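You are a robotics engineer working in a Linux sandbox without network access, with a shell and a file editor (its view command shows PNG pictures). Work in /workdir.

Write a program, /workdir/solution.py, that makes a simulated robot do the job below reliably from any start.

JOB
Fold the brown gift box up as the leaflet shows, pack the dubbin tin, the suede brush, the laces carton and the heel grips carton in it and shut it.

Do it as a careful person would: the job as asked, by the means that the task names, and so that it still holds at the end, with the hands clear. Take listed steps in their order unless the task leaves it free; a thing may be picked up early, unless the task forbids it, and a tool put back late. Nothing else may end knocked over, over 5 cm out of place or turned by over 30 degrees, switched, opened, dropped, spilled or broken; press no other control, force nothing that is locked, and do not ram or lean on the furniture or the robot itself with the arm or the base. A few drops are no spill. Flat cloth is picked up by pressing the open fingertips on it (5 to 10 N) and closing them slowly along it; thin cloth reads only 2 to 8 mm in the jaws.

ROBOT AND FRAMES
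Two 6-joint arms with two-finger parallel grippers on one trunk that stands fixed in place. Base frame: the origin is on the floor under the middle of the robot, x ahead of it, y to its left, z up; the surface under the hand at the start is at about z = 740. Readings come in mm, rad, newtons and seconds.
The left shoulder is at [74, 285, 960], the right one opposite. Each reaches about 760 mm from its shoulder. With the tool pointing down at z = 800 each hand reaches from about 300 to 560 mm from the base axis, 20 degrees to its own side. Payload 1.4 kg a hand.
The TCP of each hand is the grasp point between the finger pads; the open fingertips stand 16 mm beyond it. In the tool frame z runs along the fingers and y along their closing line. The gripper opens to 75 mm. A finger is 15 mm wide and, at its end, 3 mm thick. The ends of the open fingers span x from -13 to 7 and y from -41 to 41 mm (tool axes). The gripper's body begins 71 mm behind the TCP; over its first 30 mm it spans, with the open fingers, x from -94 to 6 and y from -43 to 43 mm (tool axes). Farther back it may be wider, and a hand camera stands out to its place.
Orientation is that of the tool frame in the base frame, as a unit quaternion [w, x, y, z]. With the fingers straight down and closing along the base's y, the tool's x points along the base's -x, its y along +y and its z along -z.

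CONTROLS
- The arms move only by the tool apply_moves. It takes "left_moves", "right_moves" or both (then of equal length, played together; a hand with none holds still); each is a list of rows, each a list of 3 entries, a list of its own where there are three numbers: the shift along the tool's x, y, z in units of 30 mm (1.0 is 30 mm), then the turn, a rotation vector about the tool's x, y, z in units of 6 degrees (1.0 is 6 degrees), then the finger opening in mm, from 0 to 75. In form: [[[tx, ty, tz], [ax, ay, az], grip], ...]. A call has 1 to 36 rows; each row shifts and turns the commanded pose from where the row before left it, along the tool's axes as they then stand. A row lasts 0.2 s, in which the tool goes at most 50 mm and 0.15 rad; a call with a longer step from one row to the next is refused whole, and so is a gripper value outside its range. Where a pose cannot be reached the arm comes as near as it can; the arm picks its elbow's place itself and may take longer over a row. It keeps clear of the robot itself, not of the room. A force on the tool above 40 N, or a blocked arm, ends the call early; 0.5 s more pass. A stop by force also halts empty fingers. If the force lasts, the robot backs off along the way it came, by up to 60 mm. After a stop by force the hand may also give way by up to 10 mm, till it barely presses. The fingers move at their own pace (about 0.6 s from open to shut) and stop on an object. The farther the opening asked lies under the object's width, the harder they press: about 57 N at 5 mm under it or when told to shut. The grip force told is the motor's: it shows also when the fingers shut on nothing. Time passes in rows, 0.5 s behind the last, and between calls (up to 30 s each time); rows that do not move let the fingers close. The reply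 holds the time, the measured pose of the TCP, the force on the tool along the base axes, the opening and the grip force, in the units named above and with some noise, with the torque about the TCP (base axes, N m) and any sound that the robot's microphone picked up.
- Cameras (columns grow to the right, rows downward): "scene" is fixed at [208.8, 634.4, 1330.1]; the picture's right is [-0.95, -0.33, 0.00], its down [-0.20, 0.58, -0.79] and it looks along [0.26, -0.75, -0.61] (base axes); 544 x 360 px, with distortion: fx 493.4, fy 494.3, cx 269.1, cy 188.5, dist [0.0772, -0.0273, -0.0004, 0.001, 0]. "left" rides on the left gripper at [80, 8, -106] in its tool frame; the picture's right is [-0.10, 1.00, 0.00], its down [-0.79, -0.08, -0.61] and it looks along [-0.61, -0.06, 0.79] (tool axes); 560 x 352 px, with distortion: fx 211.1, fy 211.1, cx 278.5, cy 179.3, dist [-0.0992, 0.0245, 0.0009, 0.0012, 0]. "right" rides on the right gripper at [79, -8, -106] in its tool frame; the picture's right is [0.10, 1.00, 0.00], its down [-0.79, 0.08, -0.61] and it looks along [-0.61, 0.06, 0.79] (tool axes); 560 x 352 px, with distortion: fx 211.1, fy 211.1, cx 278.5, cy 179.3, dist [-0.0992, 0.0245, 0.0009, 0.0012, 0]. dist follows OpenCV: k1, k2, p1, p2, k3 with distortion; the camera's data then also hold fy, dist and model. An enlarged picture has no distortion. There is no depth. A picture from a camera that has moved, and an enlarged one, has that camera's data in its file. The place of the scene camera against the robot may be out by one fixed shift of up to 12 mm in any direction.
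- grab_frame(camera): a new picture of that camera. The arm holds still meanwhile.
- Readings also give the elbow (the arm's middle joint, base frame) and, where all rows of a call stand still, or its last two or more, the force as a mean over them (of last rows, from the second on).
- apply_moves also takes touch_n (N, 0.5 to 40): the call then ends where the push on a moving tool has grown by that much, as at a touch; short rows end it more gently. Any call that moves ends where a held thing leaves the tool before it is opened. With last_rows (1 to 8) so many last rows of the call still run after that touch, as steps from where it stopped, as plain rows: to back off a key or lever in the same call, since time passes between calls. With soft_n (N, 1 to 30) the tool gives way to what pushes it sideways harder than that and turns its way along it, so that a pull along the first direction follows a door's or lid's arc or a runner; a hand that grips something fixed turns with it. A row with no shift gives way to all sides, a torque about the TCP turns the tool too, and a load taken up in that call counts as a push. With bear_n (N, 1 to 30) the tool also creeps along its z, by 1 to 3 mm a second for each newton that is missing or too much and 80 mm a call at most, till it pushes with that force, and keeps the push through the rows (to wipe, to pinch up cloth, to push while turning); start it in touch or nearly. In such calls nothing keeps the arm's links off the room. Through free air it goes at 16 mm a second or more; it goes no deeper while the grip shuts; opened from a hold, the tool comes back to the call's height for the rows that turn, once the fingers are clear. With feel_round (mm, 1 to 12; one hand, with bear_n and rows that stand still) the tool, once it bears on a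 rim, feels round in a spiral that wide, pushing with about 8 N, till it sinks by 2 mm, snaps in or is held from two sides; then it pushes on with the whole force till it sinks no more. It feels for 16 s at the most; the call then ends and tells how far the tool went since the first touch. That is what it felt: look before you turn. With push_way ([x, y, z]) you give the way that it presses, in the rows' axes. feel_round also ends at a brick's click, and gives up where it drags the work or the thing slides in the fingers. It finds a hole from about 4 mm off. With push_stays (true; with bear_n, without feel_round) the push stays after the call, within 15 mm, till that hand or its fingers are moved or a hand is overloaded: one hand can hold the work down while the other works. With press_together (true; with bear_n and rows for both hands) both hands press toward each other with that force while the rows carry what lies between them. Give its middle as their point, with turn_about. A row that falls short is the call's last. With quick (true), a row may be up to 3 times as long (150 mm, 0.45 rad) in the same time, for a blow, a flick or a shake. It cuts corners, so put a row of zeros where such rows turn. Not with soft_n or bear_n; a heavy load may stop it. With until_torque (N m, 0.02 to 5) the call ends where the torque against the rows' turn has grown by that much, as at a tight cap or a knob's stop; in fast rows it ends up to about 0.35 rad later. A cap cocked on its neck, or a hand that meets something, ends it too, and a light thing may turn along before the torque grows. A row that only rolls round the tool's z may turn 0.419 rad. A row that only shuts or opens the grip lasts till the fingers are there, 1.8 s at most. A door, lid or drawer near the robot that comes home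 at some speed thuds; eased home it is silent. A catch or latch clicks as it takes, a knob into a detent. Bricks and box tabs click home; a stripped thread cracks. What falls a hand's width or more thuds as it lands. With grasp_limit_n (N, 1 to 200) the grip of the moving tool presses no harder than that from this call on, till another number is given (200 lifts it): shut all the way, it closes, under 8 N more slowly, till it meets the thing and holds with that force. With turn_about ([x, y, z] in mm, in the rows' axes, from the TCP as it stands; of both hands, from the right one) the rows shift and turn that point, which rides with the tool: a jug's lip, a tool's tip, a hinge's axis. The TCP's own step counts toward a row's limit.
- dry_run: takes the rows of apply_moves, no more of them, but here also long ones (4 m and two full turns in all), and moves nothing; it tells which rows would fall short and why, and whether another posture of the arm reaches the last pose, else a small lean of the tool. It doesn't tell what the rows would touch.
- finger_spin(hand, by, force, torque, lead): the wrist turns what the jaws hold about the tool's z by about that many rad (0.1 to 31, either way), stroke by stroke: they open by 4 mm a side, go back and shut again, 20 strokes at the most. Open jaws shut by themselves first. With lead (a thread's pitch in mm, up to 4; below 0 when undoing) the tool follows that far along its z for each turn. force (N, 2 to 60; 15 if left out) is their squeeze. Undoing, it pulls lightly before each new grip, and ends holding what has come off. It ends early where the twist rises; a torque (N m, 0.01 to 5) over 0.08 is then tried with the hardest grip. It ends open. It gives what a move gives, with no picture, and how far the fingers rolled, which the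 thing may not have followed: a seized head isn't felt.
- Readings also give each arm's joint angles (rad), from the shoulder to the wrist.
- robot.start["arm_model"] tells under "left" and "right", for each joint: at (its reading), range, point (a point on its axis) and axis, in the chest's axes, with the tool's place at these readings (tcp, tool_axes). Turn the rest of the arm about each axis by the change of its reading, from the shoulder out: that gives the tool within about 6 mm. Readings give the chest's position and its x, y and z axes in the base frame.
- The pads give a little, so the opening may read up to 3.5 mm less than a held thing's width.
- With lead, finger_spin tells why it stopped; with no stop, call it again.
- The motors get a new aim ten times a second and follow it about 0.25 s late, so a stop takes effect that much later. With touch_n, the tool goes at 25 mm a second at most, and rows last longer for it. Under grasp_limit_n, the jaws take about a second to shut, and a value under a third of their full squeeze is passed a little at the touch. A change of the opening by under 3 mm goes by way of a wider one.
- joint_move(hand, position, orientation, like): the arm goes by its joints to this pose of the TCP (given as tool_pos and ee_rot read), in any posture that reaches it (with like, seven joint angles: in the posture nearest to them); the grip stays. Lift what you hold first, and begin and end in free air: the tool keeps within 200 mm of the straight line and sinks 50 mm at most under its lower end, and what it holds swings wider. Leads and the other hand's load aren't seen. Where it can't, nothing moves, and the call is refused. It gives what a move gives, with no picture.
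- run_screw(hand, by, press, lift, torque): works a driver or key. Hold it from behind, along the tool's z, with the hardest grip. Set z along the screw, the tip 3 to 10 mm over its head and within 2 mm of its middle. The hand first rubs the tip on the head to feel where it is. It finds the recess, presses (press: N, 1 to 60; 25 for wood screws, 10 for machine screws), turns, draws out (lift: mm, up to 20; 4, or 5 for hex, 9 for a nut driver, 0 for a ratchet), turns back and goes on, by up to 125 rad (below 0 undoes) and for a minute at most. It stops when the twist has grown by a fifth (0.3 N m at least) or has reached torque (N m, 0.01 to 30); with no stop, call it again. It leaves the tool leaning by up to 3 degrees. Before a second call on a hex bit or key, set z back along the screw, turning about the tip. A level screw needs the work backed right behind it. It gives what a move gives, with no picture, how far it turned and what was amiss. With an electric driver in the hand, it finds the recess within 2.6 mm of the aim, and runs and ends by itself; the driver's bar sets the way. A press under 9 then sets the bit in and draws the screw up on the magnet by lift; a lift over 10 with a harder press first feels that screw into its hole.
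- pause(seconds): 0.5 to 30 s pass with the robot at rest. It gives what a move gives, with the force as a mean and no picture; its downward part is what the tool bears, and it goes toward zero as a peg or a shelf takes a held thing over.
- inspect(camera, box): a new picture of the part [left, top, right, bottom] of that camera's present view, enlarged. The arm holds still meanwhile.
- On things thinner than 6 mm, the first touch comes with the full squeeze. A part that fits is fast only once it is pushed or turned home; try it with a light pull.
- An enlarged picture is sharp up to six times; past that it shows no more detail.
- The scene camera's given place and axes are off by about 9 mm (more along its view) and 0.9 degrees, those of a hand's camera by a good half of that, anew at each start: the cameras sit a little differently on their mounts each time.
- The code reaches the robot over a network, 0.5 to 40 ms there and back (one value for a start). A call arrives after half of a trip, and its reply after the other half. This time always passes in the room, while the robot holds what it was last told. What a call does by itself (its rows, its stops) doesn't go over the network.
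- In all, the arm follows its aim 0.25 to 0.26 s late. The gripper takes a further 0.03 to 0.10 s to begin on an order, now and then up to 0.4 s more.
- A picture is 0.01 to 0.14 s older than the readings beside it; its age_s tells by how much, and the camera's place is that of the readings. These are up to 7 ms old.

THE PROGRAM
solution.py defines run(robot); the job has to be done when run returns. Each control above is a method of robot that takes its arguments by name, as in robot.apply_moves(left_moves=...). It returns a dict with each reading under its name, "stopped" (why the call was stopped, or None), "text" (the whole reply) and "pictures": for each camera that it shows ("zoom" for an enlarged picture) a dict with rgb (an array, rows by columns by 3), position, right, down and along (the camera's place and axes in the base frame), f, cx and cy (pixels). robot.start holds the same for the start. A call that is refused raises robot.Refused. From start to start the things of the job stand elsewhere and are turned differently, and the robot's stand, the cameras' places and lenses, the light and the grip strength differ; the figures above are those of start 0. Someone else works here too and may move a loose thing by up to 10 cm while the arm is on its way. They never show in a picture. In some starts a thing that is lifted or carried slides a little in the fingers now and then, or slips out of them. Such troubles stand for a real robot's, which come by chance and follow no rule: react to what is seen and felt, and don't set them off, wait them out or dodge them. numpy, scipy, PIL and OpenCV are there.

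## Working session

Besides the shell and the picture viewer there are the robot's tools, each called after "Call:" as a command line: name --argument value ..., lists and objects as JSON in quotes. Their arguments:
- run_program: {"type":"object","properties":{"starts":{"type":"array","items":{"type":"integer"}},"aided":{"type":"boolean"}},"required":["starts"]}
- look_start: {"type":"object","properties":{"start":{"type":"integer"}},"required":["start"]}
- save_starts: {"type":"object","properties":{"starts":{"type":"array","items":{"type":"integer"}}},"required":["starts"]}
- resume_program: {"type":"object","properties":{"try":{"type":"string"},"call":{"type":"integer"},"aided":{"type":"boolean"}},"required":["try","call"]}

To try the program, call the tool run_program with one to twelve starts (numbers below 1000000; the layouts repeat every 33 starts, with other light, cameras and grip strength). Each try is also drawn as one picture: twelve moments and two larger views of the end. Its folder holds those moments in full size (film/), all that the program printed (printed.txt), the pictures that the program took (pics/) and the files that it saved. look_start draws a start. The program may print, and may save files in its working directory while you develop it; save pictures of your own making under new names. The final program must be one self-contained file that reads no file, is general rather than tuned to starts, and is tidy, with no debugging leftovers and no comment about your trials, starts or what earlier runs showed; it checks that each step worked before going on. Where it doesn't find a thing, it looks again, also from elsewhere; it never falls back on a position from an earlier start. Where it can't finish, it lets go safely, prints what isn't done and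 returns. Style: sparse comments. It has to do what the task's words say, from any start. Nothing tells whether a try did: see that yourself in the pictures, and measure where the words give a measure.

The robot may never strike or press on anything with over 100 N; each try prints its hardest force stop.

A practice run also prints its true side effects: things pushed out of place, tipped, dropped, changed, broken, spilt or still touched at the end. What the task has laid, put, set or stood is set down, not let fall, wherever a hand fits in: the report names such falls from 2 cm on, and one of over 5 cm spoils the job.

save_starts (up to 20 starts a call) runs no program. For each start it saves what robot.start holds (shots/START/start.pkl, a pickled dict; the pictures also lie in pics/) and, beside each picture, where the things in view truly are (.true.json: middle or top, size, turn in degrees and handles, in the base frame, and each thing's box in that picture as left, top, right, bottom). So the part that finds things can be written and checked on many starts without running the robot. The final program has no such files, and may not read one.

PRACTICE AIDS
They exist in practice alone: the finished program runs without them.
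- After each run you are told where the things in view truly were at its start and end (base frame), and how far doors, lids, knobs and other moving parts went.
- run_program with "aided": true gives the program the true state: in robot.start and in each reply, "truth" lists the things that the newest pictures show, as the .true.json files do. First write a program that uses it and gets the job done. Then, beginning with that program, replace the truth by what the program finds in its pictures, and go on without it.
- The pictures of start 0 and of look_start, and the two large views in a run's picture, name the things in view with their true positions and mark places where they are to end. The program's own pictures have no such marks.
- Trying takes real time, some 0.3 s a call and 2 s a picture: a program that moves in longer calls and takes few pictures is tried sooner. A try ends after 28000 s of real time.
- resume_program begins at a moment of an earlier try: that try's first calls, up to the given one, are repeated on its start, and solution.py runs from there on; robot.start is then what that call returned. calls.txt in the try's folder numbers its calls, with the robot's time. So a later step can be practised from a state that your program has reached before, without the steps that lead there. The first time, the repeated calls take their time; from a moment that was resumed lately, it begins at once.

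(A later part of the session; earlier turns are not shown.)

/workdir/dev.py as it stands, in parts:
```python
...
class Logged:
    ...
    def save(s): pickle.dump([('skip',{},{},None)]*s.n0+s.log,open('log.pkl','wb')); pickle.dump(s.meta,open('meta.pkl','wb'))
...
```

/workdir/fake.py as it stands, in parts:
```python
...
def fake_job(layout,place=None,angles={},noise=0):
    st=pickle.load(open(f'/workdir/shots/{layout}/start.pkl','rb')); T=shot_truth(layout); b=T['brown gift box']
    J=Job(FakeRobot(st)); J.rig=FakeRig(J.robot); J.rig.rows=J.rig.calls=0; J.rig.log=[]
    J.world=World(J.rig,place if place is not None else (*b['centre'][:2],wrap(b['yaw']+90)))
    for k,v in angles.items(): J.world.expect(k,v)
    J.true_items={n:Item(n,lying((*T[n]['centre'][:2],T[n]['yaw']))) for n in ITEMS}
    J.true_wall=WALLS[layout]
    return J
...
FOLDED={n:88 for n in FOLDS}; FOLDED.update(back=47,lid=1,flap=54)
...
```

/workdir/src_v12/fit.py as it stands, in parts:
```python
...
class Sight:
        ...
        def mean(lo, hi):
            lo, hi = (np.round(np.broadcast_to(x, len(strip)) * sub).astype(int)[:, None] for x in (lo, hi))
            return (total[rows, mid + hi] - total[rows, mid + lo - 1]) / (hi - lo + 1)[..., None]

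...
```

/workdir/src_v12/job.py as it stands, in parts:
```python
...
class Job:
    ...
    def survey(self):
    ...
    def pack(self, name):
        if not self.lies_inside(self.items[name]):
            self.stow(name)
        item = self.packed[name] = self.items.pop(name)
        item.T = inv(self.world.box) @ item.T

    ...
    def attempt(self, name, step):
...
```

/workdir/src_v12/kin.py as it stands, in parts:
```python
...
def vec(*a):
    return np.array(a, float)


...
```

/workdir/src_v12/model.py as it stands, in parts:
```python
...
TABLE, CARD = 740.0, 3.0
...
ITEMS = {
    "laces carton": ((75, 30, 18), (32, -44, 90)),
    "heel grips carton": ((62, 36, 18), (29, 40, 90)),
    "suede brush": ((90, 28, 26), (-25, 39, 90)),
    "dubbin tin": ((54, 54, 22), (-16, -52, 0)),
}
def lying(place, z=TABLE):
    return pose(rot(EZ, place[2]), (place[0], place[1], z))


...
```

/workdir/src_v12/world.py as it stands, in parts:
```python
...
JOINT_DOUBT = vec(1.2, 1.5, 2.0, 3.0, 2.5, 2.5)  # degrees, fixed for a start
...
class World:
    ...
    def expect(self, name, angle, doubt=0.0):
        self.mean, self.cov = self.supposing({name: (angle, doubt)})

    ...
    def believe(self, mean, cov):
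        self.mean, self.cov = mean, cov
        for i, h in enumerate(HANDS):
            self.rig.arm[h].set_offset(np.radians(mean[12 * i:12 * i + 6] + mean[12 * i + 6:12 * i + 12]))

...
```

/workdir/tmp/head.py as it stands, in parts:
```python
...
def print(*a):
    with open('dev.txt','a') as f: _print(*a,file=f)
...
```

View /workdir/tmp/m.png

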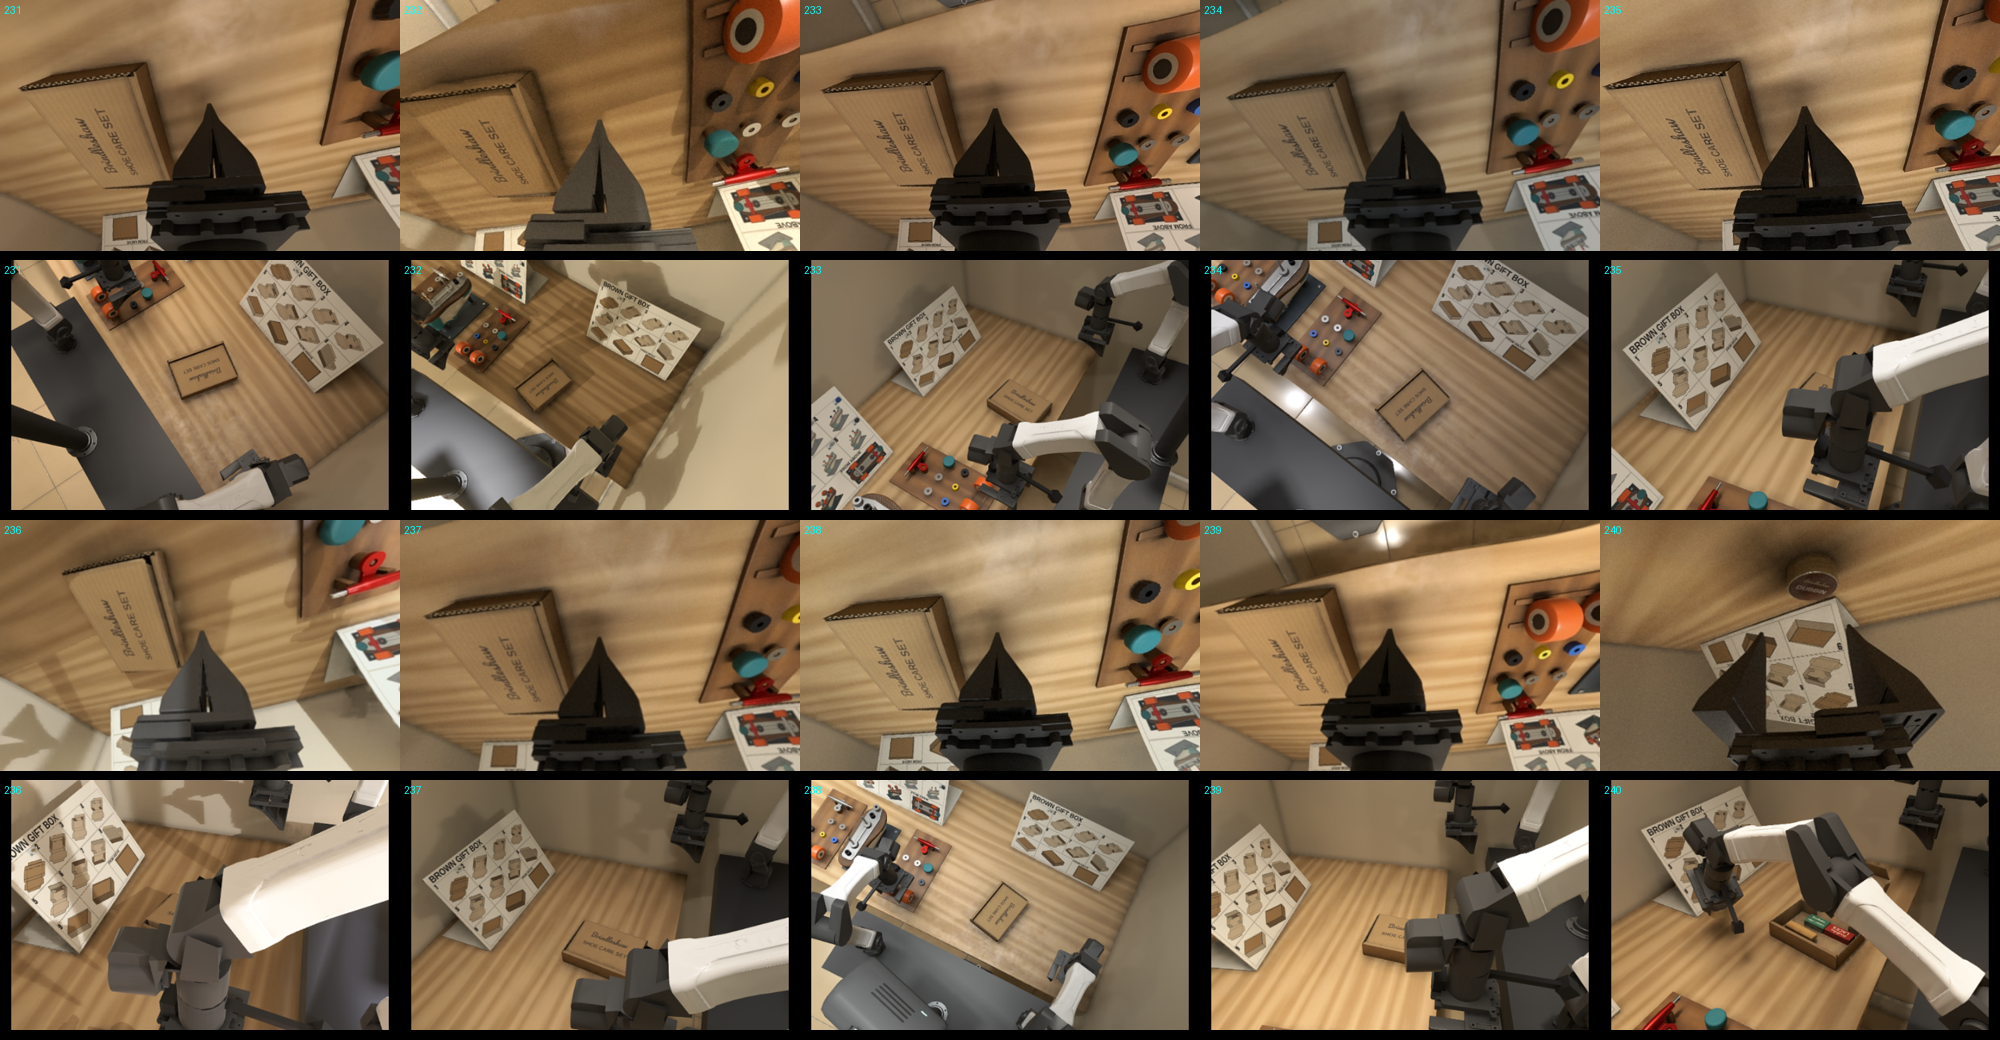

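View /workdir/runs/092_start240/film.png

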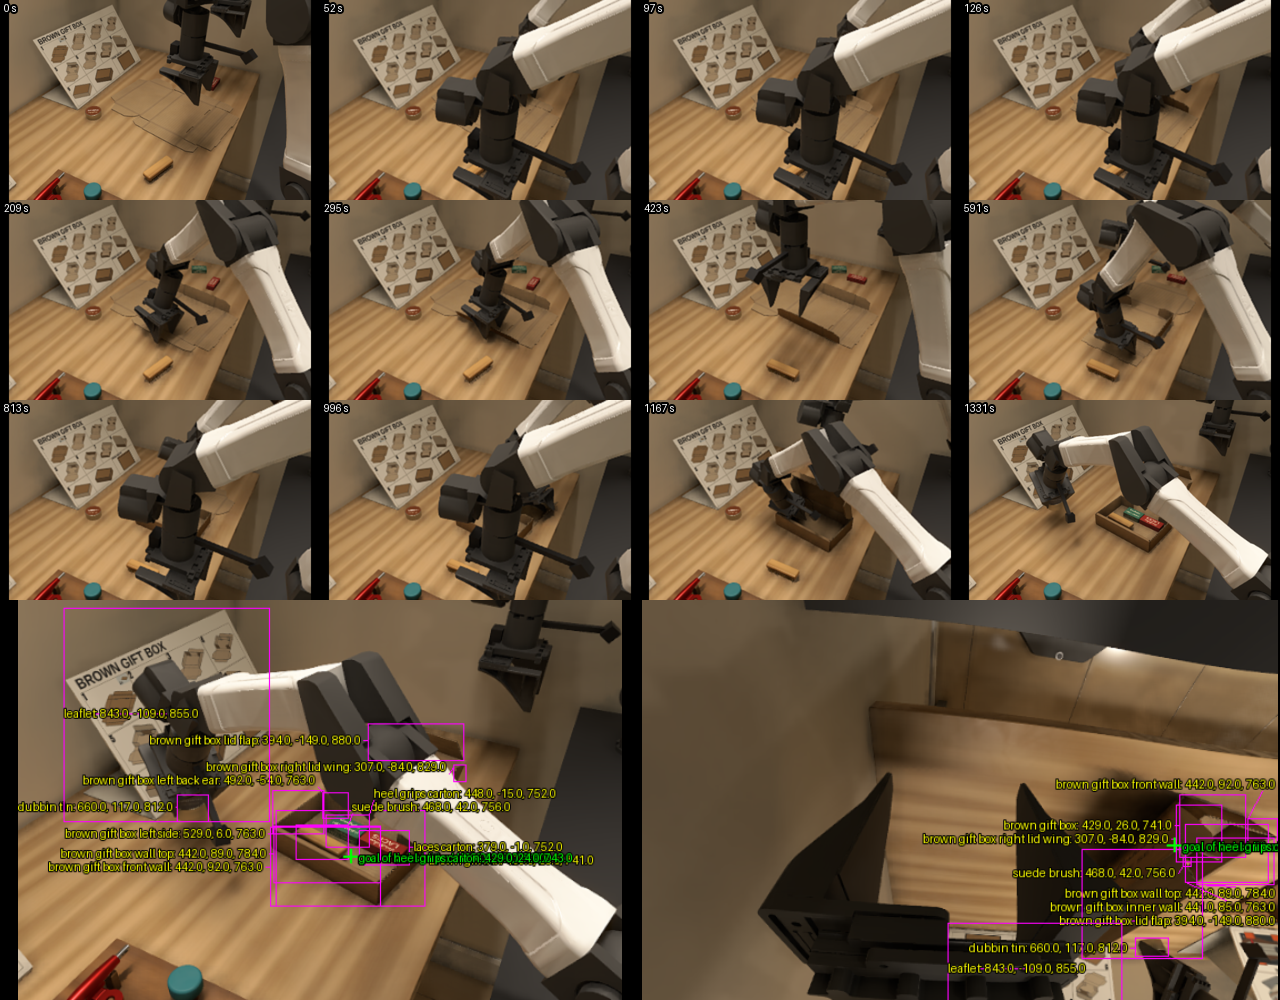

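```bash
cd /workdir; sed -n '/^class Grasp/,$p' src/moves.py; sed -n 90,130p src/plan.py; tail -8 runs/092_start240/calls.txt; ./py - <<'E'
from PIL import Image, ImageDraw
import glob
M=Image.new('RGB',(2*840,2*528))
fs=sorted(glob.glob(f'runs/092_start236/pics/*_left.png'),key=lambda f:int(f.split('/')[-1].split('_')[0]))[-3:]
fs.append(sorted(glob.glob(f'runs/092_start232/pics/*_left.png'),key=lambda f:int(f.split('/')[-1].split('_')[0]))[-2])
print(fs)
for k,f in enumerate(fs): M.paste(Image.open(f).convert('RGB').resize((840,528),Image.BICUBIC),((k%2)*840,(k//2)*528))
M.save('tmp/m.png')
E
```

```text
class Grasp:
    """Taking an item across its width, the fingertips just off the table; steps are in the item's frame."""

    def __init__(self, item, lean, slant):
        self.width, self.lean, self.slant, self.point = item.size[1], lean, slant, vec(-2, 0, 8)
        self.T = tool_at(DOWN @ rot(EY, -lean), (0, 0, 12 + abs(lean) / 15), self.point)

    def at(self, up, spare, press=0.0):
        return Step(pose(p=up * EZ) @ self.T, np.clip(self.width + spare, 0, 75), (0, 0, -press), self.point)

    def taking(self, up, spare, press=0.0):
        """Slanted sideways where a wall or the trunk is near."""
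        step = self.at(up + abs(self.slant) / 4, spare, press)
        return step.moved(about(move_pts(step.T, self.point), EX, self.slant))


class Drag:
    """Drawing an item along the table with the shut fingertips on its top; steps are in the base frame."""

    def __init__(self, item, shift, azimuth, tilt, roll):
        self.item, self.shift, self.touching = item, shift, ["base"]
        self.R = rot(EZ, azimuth) @ rot(EY, -tilt) @ rot(EZ, roll) @ DOWN
        self.key, self.cost = (item.name, azimuth, roll), tilt / 15 + 9 * (self.R[2, 0] > 0.7)  # the fingers slant out toward -x

    def at(self, t, up, press=0.0, grip=0.0):
        at = vec(1, 0, TIP) - (5, 2.5, 0) * np.sign(self.R[2].round(3))
        point = self.item.T[:3, 3] + t * self.shift + (self.item.size[2] + up) * EZ
        return Step(tool_at(self.R, point, at), grip, press * (0.4 * unit(self.shift) * (t > 0) - EZ), at)

    def sample(self):
        return [self.at(0, 55, grip=60), self.at(0, 0, 8), self.at(1, 0, 8), self.at(1, 55)]


def has_plain_grasp(arms, item, T, room):
    """Whether a hand can take the item at that pose squarely, with room to spare."""
    return any(Trial(arms[hand], [Grasp(item, lean, 0).at(z, 22).moved(A) for z in (0, 66)], room, ["base"], 0).merit > 6
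               for lean in (0, 15, -12, 30, -25) for hand in HANDS for A in item.alike(T))


def grasps(arms, item, spots, room, spare, failed=()):
    """The ways to take the item to one of the spots, (cost, pose) each, best first: (merit, hand, grasp, from, to)."""
    for slants in ((0,), (-9, 9), (-17, 17)):
        found = []
        for hand, lean, slant in product(HANDS, (0, -12, 15, -25, 30, -38, 45), slants):
            grasp = Grasp(item, lean, slant)

            def merit(step, T, opening):
                return Trial(arms[hand], [step(z, opening).moved(T) for z in (0, 35, 66)], room, ["base"], 0).merit

            starts = [(m, T) for T in item.alike(item.T) if (m := merit(grasp.taking, T, 20)) > 0]
            ends = [(m, cost, T) for cost, spot in spots if starts for T in item.alike(spot) if (m := merit(grasp.at, T, spare)) > 0]
            for (m, A), (n, cost, B) in product(starts, ends):
                roll = abs(joints_for(hand, A @ grasp.T)[0] - joints_for(hand, B @ grasp.T)[0])[5]
                found.append(((m + n) / 2 - cost - 0.12 * abs(lean) - roll - 4 * failed.count((item.name, hand, lean)), hand, grasp, A, B))
        yield from sorted(found, key=lambda way: -way[0])


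def box_path(start, end, step=10.0):
    """Places of the box on its way, turning about the blank's middle, at most step degrees or 3 steps in mm apart."""
    turn = (end[2] - start[2] + 200) % 360 - 200
    a, b = (vec(*p[:2]) + polar(55, p[2]) for p in (start, end))
    n = math.ceil(max(abs(turn), np.linalg.norm(b - a) / 3, 1) / step)
    return [vec(*(a + t * (b - a) - polar(55, start[2] + t * turn)), wrap(start[2] + t * turn)) for t in np.linspace(0, 1, n + 1)]


def across(kind, alongs, *args):
    return [kind(*args, flip, lean, along) for flip in (1, -1) for lean in (0, 10, 20, 30, -10) for along in alongs]


def lever_moves(name):
    kind, s = name if isinstance(name, tuple) else (name, 0)
    length, alongs = {"side": (41.1, (0, -35, 35)), "rim": (45.9, (0, -18, 18)), "wing": (33.8, (11 * s, -5 * s, 27 * s)),
                      "flap": (34, (0, -45, 45))}[kind]
    return [way for tilt in ((28, 25) if kind == "rim" else (26, 21)) for way in across(Lever, alongs, name, length, tilt)]


def fold_moves(name, angles):
    """The ways to make a fold, and the ways for the other hand to hold the card meanwhile."""
    rest = angles[name]
    kind, s = name if isinstance(name, tuple) else (name, 0)
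    if kind == "back":
        return across(Back, (0, -40, 40), angles), tray_holds(22, 32)
    if kind == "front":
        return across(Front, (0, -18, 18), angles), holds(product((15, 45), (-50, 0, 50)), (-4, 0, -24))
    ways = [Ear(name, rest * (rest > 10), *way) for way in product((1, -1), (-15, 0, 15, 30), (0, 25, 45), (140, 130, 120) if rest < 60 else (140,))]
    far = (-130, -90) if kind == "back ear" else (110, 200)
    return ways, holds([*product((-35, 35), (-50 * s, 0)), *product(far, (-60, 0, 60))], (0, 0, -12))


def choose_one(arms, box, ways, room):
    """The best of the ways for one hand with the box at that pose: (merit, hand, way), or None."""
    tried = [(Trial(arms[hand], [s.moved(box) for s in way.sample()], room, way.touching).merit, hand, way)
             for hand in arms for way in ways]
    return max(((m - way.cost, hand, way) for m, hand, way in tried if m > 0), key=lambda t: t[0], default=None)


def choose(arms, box, ways, held, room, later=None):
    """The best pair of a way and a hold with the box at that pose: (merit, hand, way, hold), or None."""
    best = None
    for hand in HANDS:
        tried = [(Trial(arms[hand], [s.moved(box) for s in way.sample()], room, way.touching), way) for way in ways]
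        tried = sorted((t for t in tried if t[0].merit > 0), key=lambda t: t[1].cost - t[0].merit)[:6]
        holders = [(Trial(arms[OTHER[hand]], [s.moved(box)], later or room, []), s) for s in held
                   if tried and arms[OTHER[hand]].room(s.slack(45).moved(box).T) > 0]
        for trial, way in tried:
            for other, hold in holders:
                if other.merit > 0 and (best is None or min(trial.merit, other.merit) - way.cost > best[0]):
                    room_between = trial.beside(other)
                    value = min(trial.merit, other.merit, room_between / 2) - way.cost
                    if room_between > 0 and (best is None or value > best[0]):
                        best = value, hand, way, hold
    return best
                   apart(self.aimed, other.true[0]) - 4)


def raised(hand, T, lift):
    """That much higher, and drawn in toward the shoulder if it has to be."""
    inward = unit((vec(60, 300 * SIDE[hand], 0) - T[:3, 3]) * (1, 1, 0))
    for back in range(0, 80, 10):
        out = pose(p=lift * EZ + back * inward) @ T
        if joints_for(hand, out)[1] > 0.03:
            break
    return out


def by_joints(hand, a, b, degrees=5.0):
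    qa, qb = joints_for(hand, a.T)[0], joints_for(hand, b.T)[0]
    n = math.ceil(max(np.degrees(abs(qb - qa) / (0.8, 1, 1, 1.4, 1.4, 1.6)).max() / degrees, 1))
    return [Step(arm_frames(hand, qa + (qb - qa) * (i + 1) / n)[-1], b.grip, at=b.at) for i in range(n - 1)] + [b]


def detours(hand, a, b):
    """Steps to pass on the way from a to b: the plainest first, then ever wilder ones."""
    def lifted(step, up):
        return [Step(raised(hand, step.T, up), b.grip)] if up else []

    for up, down in ((0, 0), (40, 0), (0, 40), (40, 40), (80, 40), (40, 80), (80, 80), (120, 120), (160, 160)):
        yield lifted(a, up) + lifted(b, down)
    rng = np.random.default_rng(0)
    qa, qb = joints_for(hand, a.T)[0], joints_for(hand, b.T)[0]
    for k in range(500):
        wild = min(0.3 + k / 200, 1)
        vias = [pose(p=wild * rng.uniform((-110, -110, 0), (110, 110, 220))) @ arm_frames(hand, qa + t * (qb - qa))[-1]
                for t in np.sort(np.clip(rng.uniform(-0.4, 1.4, 2), 0, 1))]
        yield lifted(a, rng.choice((0, 25, 60))) + [Step(raised(hand, T, 0), b.grip) for T in vias] + lifted(b, rng.choice((0, 25, 60)))


def rest_step(hand):
    return Step(pose(DOWN, (245, 345 * SIDE[hand], 900)), 75)


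RESTING = {hand: hull_at(hand, rest_step(hand)) for hand in HANDS}
622 1326.0 s apply_moves
623 1326.8 s apply_moves
624 1327.5 s apply_moves
625 1328.3 s apply_moves
626 1329.0 s apply_moves
627 1329.8 s apply_moves
628 1330.5 s apply_moves
629 1331.3 s apply_moves
['runs/092_start236/pics/763_left.png', 'runs/092_start236/pics/765_left.png', 'runs/092_start236/pics/767_left.png', 'runs/092_start232/pics/790_left.png']
```

View /workdir/tmp/m.png

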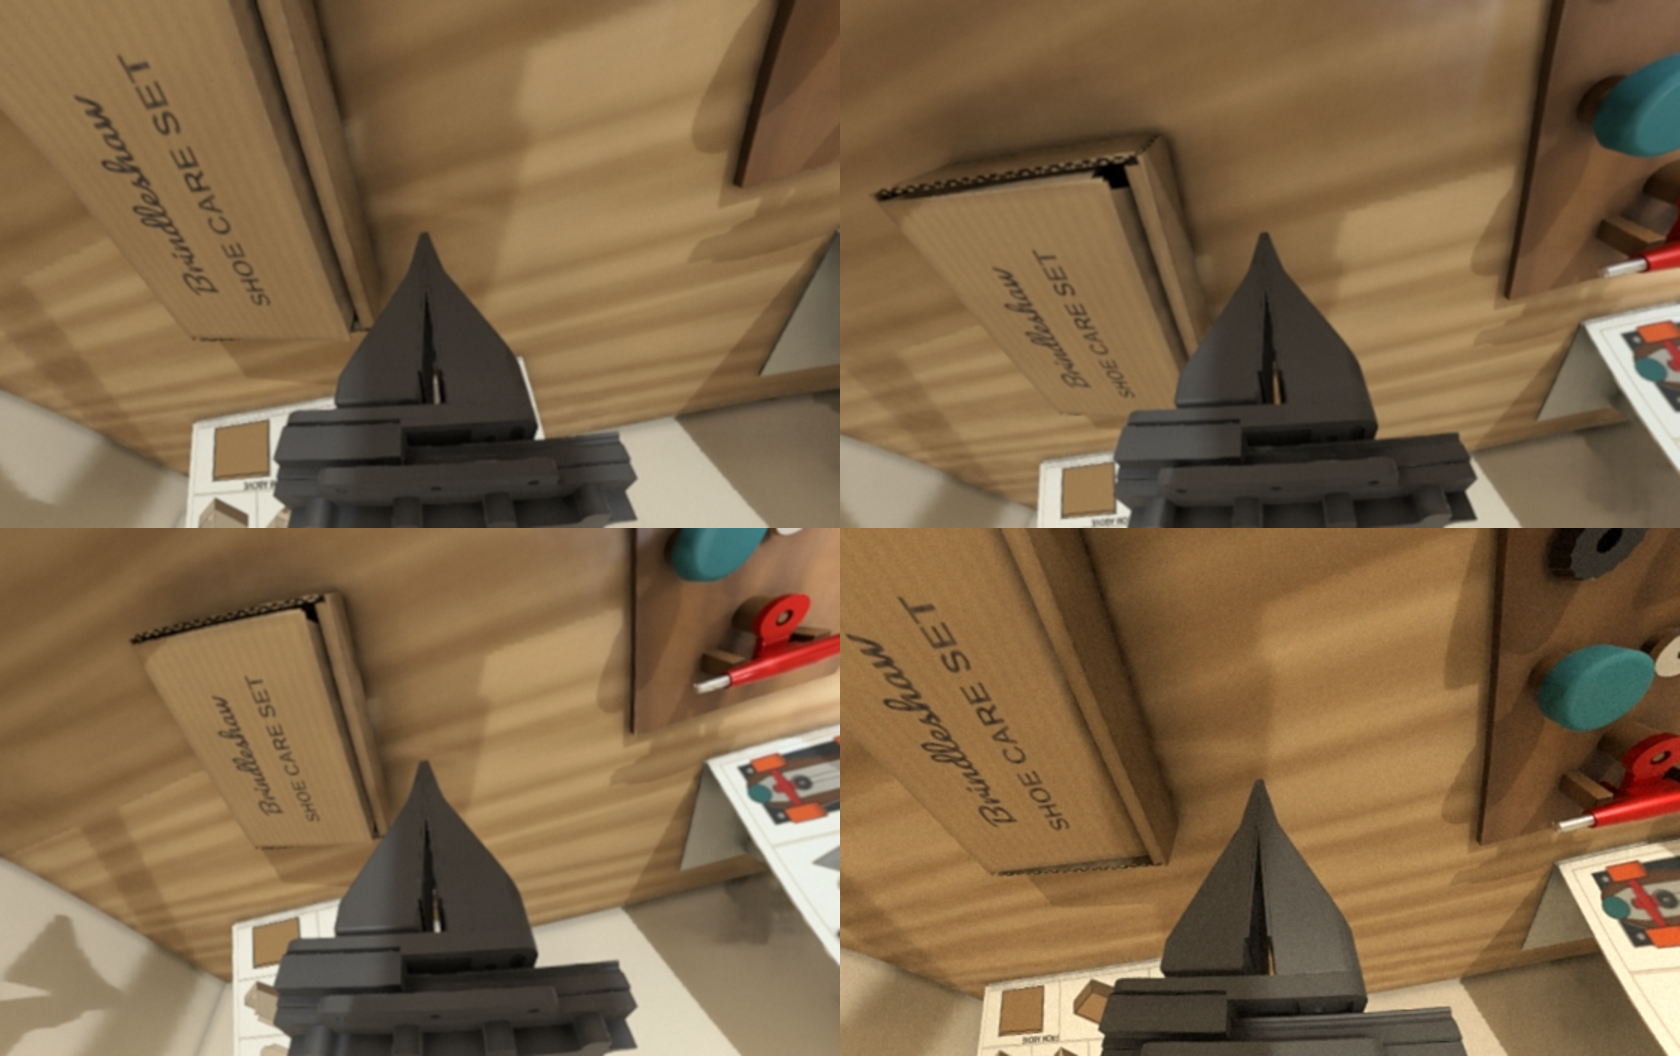

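View /workdir/runs/092_start236/film.png

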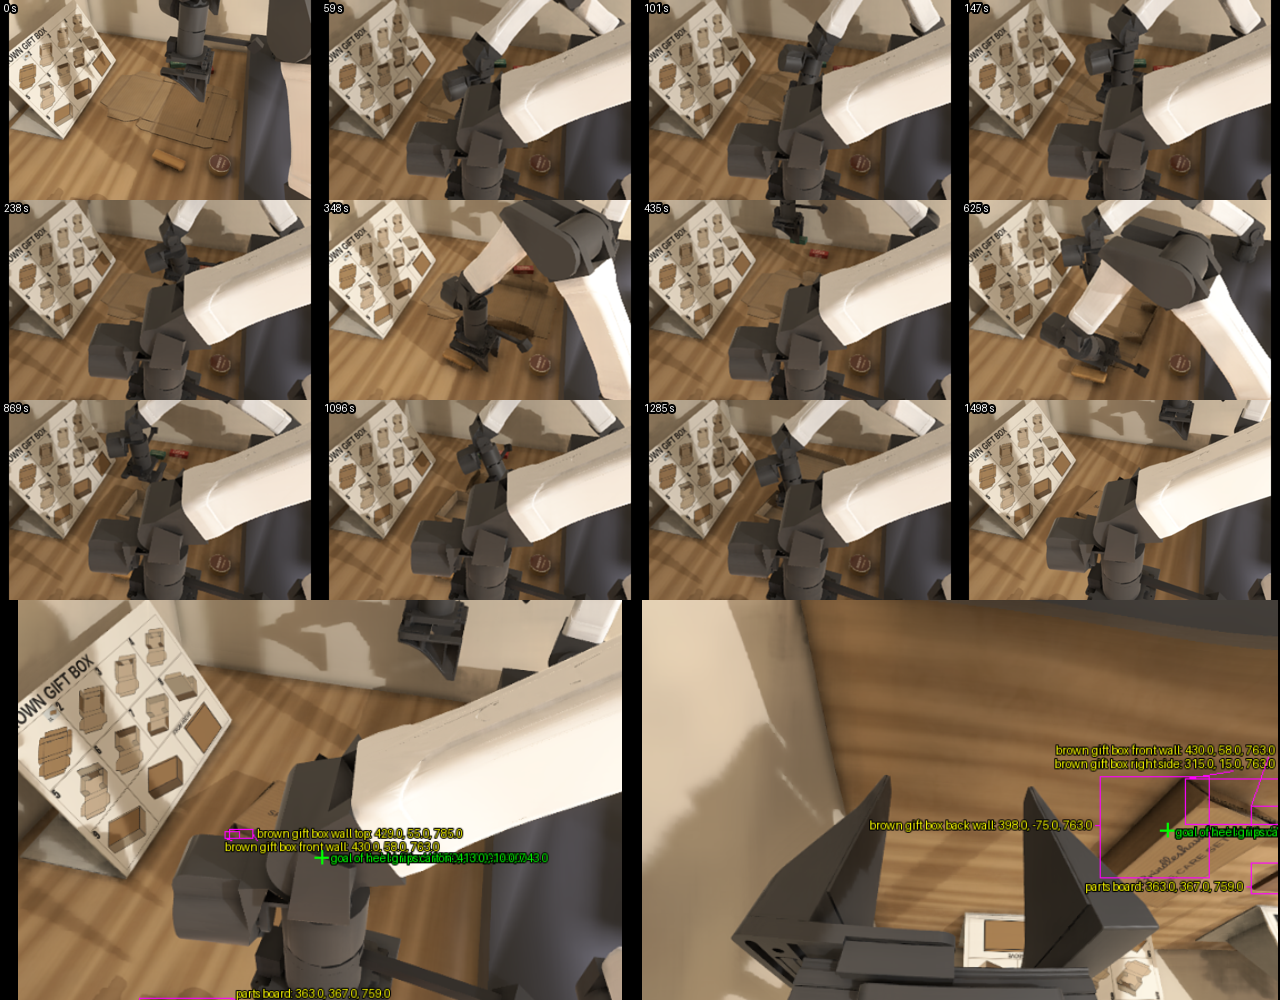

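```bash
cd /workdir; for f in $(grep -l "   print " runs/08[234]*/dev.txt); do echo "$f: $(grep -h ' lowered at \| off at \|   print ' $f | tail -3 | sed -E 's/^[0-9]* *(lowered|off|print).*(box\[[^ ]* [^ ]* [^ ]*)/\1 \2/' | grep -o -E '^(lowered|off|print)|t[0-9]+ |(bw|lid|flap)=[0-9]+' | tr '\n' ' ') | $(grep -h '   lies' $f | tail -4 | sed 's/   lies //' | cut -c1-45 | tr '\n' ';')"; done; grep -n "^ITEMS" -A8 src/*.py; cat > tmp/f4.py <<'E'
import sys; sys.argv=['x']
exec(open('tmp/f2.py').read().split("def one")[0])
for seed in range(int(os.environ['A']),int(os.environ['B'])):
    rng=np.random.default_rng(seed); J=fake_job(240%33); W=J.world; out=io.StringIO(); t0=time.time()
    off=np.r_[JOINT_DOUBT*rng.normal(size=6),np.zeros(6),JOINT_DOUBT*rng.normal(size=6),np.zeros(6)]
    W.mean[:24]=off; W.believe(W.mean,W.cov)
    with contextlib.redirect_stdout(out):
        J.survey(); W.mean[24:27]=429,26,-101
        for k,v in FOLDED.items(): W.expect(k,v)
        J.placed=True
        for n in list(J.items):
            if n!='dubbin tin': i=J.packed[n]=J.items.pop(n); i.T=lying(ITEMS[n][1],CARD)
        J.items['dubbin tin'].T=lying((*(vec(694,100)+rng.normal(size=2)*4),0))
        ok=J.attempt('pack',lambda:J.pack('dubbin tin'))
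    L=out.getvalue().split('\n'); print(seed,ok,round(time.time()-t0),J.high.round(),[l[:110] for l in L if l.startswith(('pick','drag'))][-1:],[l for l in L if l.startswith('TROUBLE')][:2],flush=True)
E
(A=0 B=10 timeout 50 ./py tmp/f4.py > tmp/f4a.out 2>&1 &); A=10 B=20 timeout 50 ./py tmp/f4.py; cat tmp/f4a.out; tail -32 runs/092_start240/calls.txt | tr '\n' ';'
```

```text
runs/082_start113/dev.txt: lowered t3  flap=102 bw=86 lid=87 off t5  flap=101 bw=86 lid=89 print t0  flap=84 lid=96  | dubbin tin [-21.  -59.8  14. ] 153 0;suede brush [-24.   36.9  16. ] 90 0;laces carton [ 34.5 -46.4  12. ] -88 0;heel grips carton [27.1 39.7 12. ] 92 0;
runs/082_start117/dev.txt: print t0  flap=84 lid=96 print t0  flap=84 lid=96 print t0  flap=84 lid=96  | dubbin tin [-14.  -50.1  14. ] 123 0;suede brush [-19.7  48.   16. ] -93 0;laces carton [ 33.9 -35.6  12. ] -90 0;heel grips carton [29.6 46.3 12. ] 91 0;
runs/082_start121/dev.txt: lowered t0  flap=109 bw=85 lid=78 off t0  bw=89 lid=94 flap=86 print t0  flap=85 lid=94  | dubbin tin [-15.7 -52.5  14. ] 29 0;suede brush [-17.3  42.6  16. ] 88 0;laces carton [ 36.8 -39.9  12. ] 89 0;heel grips carton [36.6 38.9 12. ] 91 0;
runs/083_start131/dev.txt: print t0  bw=50 print t0  flap=52 lid=28 print t0  flap=52 lid=28  | dubbin tin [ -7.8 -50.9  14. ] -141 0;suede brush [-14.   42.6  16. ] 87 0;laces carton [ 36.5 -42.3  12. ] 89 0;heel grips carton [40.2 37.4 12. ] -91 0;
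runs/083_start133/dev.txt: lowered t0  flap=104 bw=86 lid=83 off t6  flap=103 bw=86 lid=89 print t0  flap=90 lid=86  | dubbin tin [-23.6 -51.4  14. ] 14 0;suede brush [-36.2  44.   16. ] 92 0;laces carton [ 25.4 -46.4  12. ] 93 0;heel grips carton [19.6 36.2 12. ] -88 0;
runs/083_start134/dev.txt: print t0  flap=48 lid=32 print t0  bw=50 lid=30 print t0  flap=48 lid=30  | dubbin tin [-32.9 -51.3  14. ] 165 0;suede brush [-41.9  39.3  16. ] 92 0;laces carton [ 16.1 -34.2  12. ] 92 0;heel grips carton [ 9.  50.7 12. ] -91 0;
runs/083_start143/dev.txt: lowered t1  flap=113 bw=85 lid=78 off t0  bw=89 lid=94 flap=86 print t0  flap=85 lid=95  | dubbin tin [-22.9 -39.2  14. ] -56 0;suede brush [-35.   57.3  16. ] 89 0;laces carton [ 26.6 -26.8  12. ] -89 0;heel grips carton [24.3 52.4 12. ] -89 0;
runs/083_start147/dev.txt: lowered t0  flap=99 bw=86 lid=87 off t5  flap=96 bw=86 lid=90 print t0  flap=89 lid=90  | dubbin tin [-15.1 -48.5  14. ] 170 0;suede brush [-21.2  39.8  16. ] -90 0;laces carton [ 33.7 -37.   12. ] -90 0;heel grips carton [35.9 38.5 12. ] -90 0;
runs/084_start164/dev.txt: lowered t0  flap=106 bw=86 lid=82 off t0  bw=87 lid=96 flap=84 print t0  flap=84 lid=96  | dubbin tin [-10.9 -52.9  14. ] -173 0;suede brush [-16.9  35.5  16. ] 88 0;laces carton [ 42.4 -44.1  12. ] 90 0;heel grips carton [42.6 38.3 12. ] -92 0;
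runs/084_start167/dev.txt: lowered t0  flap=110 bw=85 lid=78 off t0  bw=88 lid=96 flap=84 print t0  flap=84 lid=96  | dubbin tin [-25.3 -50.   14. ] 162 0;suede brush [-37.2  45.3  16. ] 92 0;laces carton [ 16.7 -28.8  12. ] 94 0;heel grips carton [12.2 52.6 12. ] -88 0;
runs/084_start170/dev.txt: lowered t0  flap=106 bw=86 lid=81 off t0  bw=88 lid=95 flap=85 print t0  flap=84 lid=95  | dubbin tin [-13.8 -36.8  14. ] 170 0;suede brush [-28.2  55.2  16. ] 87 0;laces carton [ 31.4 -28.2  12. ] -89 0;heel grips carton [30.6 51.1 12. ] 89 0;
runs/084_start171/dev.txt: lowered t0  flap=105 bw=86 lid=82 off t0  bw=91 lid=92 flap=88 print t0  flap=85 lid=95  | dubbin tin [-10. -58.  14.] -18 0;suede brush [-16.2  39.2  16. ] 89 0;laces carton [ 40.3 -62.2  12. ] -87 0;heel grips carton [42.2 34.3 12. ] 89 0;
runs/084_start178/dev.txt: off t0  bw=90 lid=93 flap=87 print t0  flap=86 lid=94 print t0  flap=86 lid=94  | dubbin tin [-17.8 -59.3  14. ] 74 0;suede brush [-26.5  29.8  16. ] 90 0;laces carton [ 31.  -38.3  12. ] -89 0;heel grips carton [28.3 36.7 12. ] -89 0;
runs/084_start179/dev.txt: lowered t3  flap=107 bw=86 lid=84 off t8  flap=105 bw=86 lid=90 print t0  flap=90 lid=88  | dubbin tin [-17.2 -58.2  14. ] 122 0;suede brush [-25.4  31.5  16. ] 90 0;laces carton [ 36.7 -47.2  12. ] -90 0;heel grips carton [30.8 27.7 12. ] 90 0;
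runs/084_start184/dev.txt: lowered t8  flap=100 bw=87 lid=91 off t6  flap=95 bw=87 lid=91 print t0  flap=89 lid=90  | dubbin tin [-14.4 -62.7  14. ] 51 0;suede brush [-29.7  29.1  16. ] 91 0;laces carton [ 28.1 -56.   12. ] -89 0;heel grips carton [22.7 30.2 12. ] 93 0;
runs/084_start190/dev.txt: lowered t6  flap=102 bw=87 lid=90 off t7  flap=102 bw=86 lid=90 print t0  flap=86 lid=93  | dubbin tin [-24.  -52.1  14. ] -15 0;suede brush [-33.2  44.9  16. ] -90 0;laces carton [ 30.1 -36.8  12. ] 92 0;heel grips carton [21.9 44.1 12. ] -89 0;
runs/084_start191/dev.txt: lowered t0  flap=101 bw=86 lid=86 off t8  flap=99 bw=86 lid=89 print t0  flap=89 lid=90  | dubbin tin [-25.6 -50.9  14. ] 23 0;suede brush [-34.4  43.1  16. ] 92 0;laces carton [ 20.9 -43.5  12. ] -87 0;heel grips carton [17.6 42.3 12. ] 92 0;
runs/084_start194/dev.txt: lowered t2  flap=104 bw=86 lid=84 off t8  flap=102 bw=86 lid=89 print t0  flap=84 lid=96  | dubbin tin [-13.7 -54.3  14. ] -153 0;suede brush [-21.1  39.8  16. ] 89 0;laces carton [ 33.1 -43.   12. ] 90 0;heel grips carton [31.  32.7 12. ] -90 0;
src/model.py:38:ITEMS = {
src/model.py-39-    "laces carton": ((75, 30, 18), (32, -44, 90)),
src/model.py-40-    "heel grips carton": ((62, 36, 18), (29, 40, 90)),
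src/model.py-41-    "suede brush": ((90, 28, 26), (-25, 39, 90)),
src/model.py-42-    "dubbin tin": ((54, 54, 22), (-16, -52, 0)),
src/model.py-43-}
src/model.py-44-
src/model.py-45-
src/model.py-46-def lying(place, z=TABLE):
10 True 0 [736. 318.] ['pick dubbin tin left 45 0 [692.6  99.8] -30 [381.   51.6] -101'] []
11 True 0 [736. 318.] ['pick dubbin tin left 45 0 [696.7  99.5] -30 [381.   51.6] -101'] []
12 True 0 [736. 318.] ['pick dubbin tin left 45 0 [686.4 100.6] -30 [381.   51.6] -101'] []
13 True 0 [736. 318.] ['pick dubbin tin left 45 0 [693.  102.9] -30 [381.   51.6] -101'] []
14 True 0 [736. 318.] ['pick dubbin tin left 45 0 [695.5 111. ] -30 [381.   51.6] -101'] []
15 True 0 [736. 318.] ['pick dubbin tin left 45 0 [694.8 100.9] -30 [381.   51.6] -101'] []
16 True 0 [736. 318.] ['pick dubbin tin left 45 0 [693.2 104.5] -30 [381.   51.6] -101'] []
17 True 0 [736. 318.] ['pick dubbin tin left 45 0 [685.9 107.4] -30 [381.   51.6] -101'] []
18 True 0 [736. 318.] ['pick dubbin tin left 45 0 [696.1  98.9] -30 [381.   51.6] -101'] []
19 True 0 [736. 318.] ['pick dubbin tin left 45 0 [695.4  97.4] -30 [381.   51.6] -101'] []
0 True 0 [736. 318.] ['pick dubbin tin left 45 0 [684.7  99.1] -30 [381.   51.6] -101'] []
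1 True 0 [736. 318.] ['pick dubbin tin left 45 0 [691.1  99.3] -30 [381.   51.6] -101'] []
2 True 0 [736. 318.] ['pick dubbin tin left 45 0 [692.7  96.8] -30 [381.   51.6] -101'] []
3 True 0 [736. 318.] ['pick dubbin tin left 45 0 [692.9  97.3] -30 [381.   51.6] -101'] []
4 True 0 [736. 318.] ['pick dubbin tin left 45 0 [695.3 102. ] -30 [381.   51.6] -101'] []
5 True 0 [736. 318.] ['pick dubbin tin left 45 0 [690.2 106.4] -30 [381.   51.6] -101'] []
6 True 0 [736. 318.] ['pick dubbin tin left 45 0 [690.6 101.5] -30 [381.   51.6] -101'] []
7 True 0 [736. 318.] ['pick dubbin tin left 45 0 [694.4  96.3] -30 [381.   51.6] -101'] []
8 True 0 [736. 318.] ['pick dubbin tin left 45 0 [697.4 106. ] -30 [381.   51.6] -101'] []
9 True 0 [736. 318.] ['pick dubbin tin left 45 0 [693.8 110.1] -30 [381.   51.6] -101'] []
598 1299.9 s apply_moves;599 1300.7 s apply_moves;600 1301.4 s apply_moves;601 1303.0 s apply_moves;602 1303.7 s apply_moves;603 1304.5 s apply_moves;604 1305.8 s apply_moves;605 1307.0 s apply_moves;606 1308.9 s apply_moves;607 1311.5 s apply_moves;608 1311.5 s grab_frame;609 1313.1 s apply_moves;610 1313.9 s apply_moves;611 1314.7 s apply_moves;612 1315.4 s apply_moves;613 1316.7 s apply_moves;614 1317.5 s apply_moves;615 1318.3 s apply_moves;616 1319.1 s apply_moves;617 1320.8 s apply_moves;618 1322.8 s apply_moves;619 1323.8 s apply_moves;620 1324.5 s apply_moves;621 1325.3 s apply_moves;622 1326.0 s apply_moves;623 1326.8 s apply_moves;624 1327.5 s apply_moves;625 1328.3 s apply_moves;626 1329.0 s apply_moves;627 1329.8 s apply_moves;628 1330.5 s apply_moves;629 1331.3 s apply_moves;
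```

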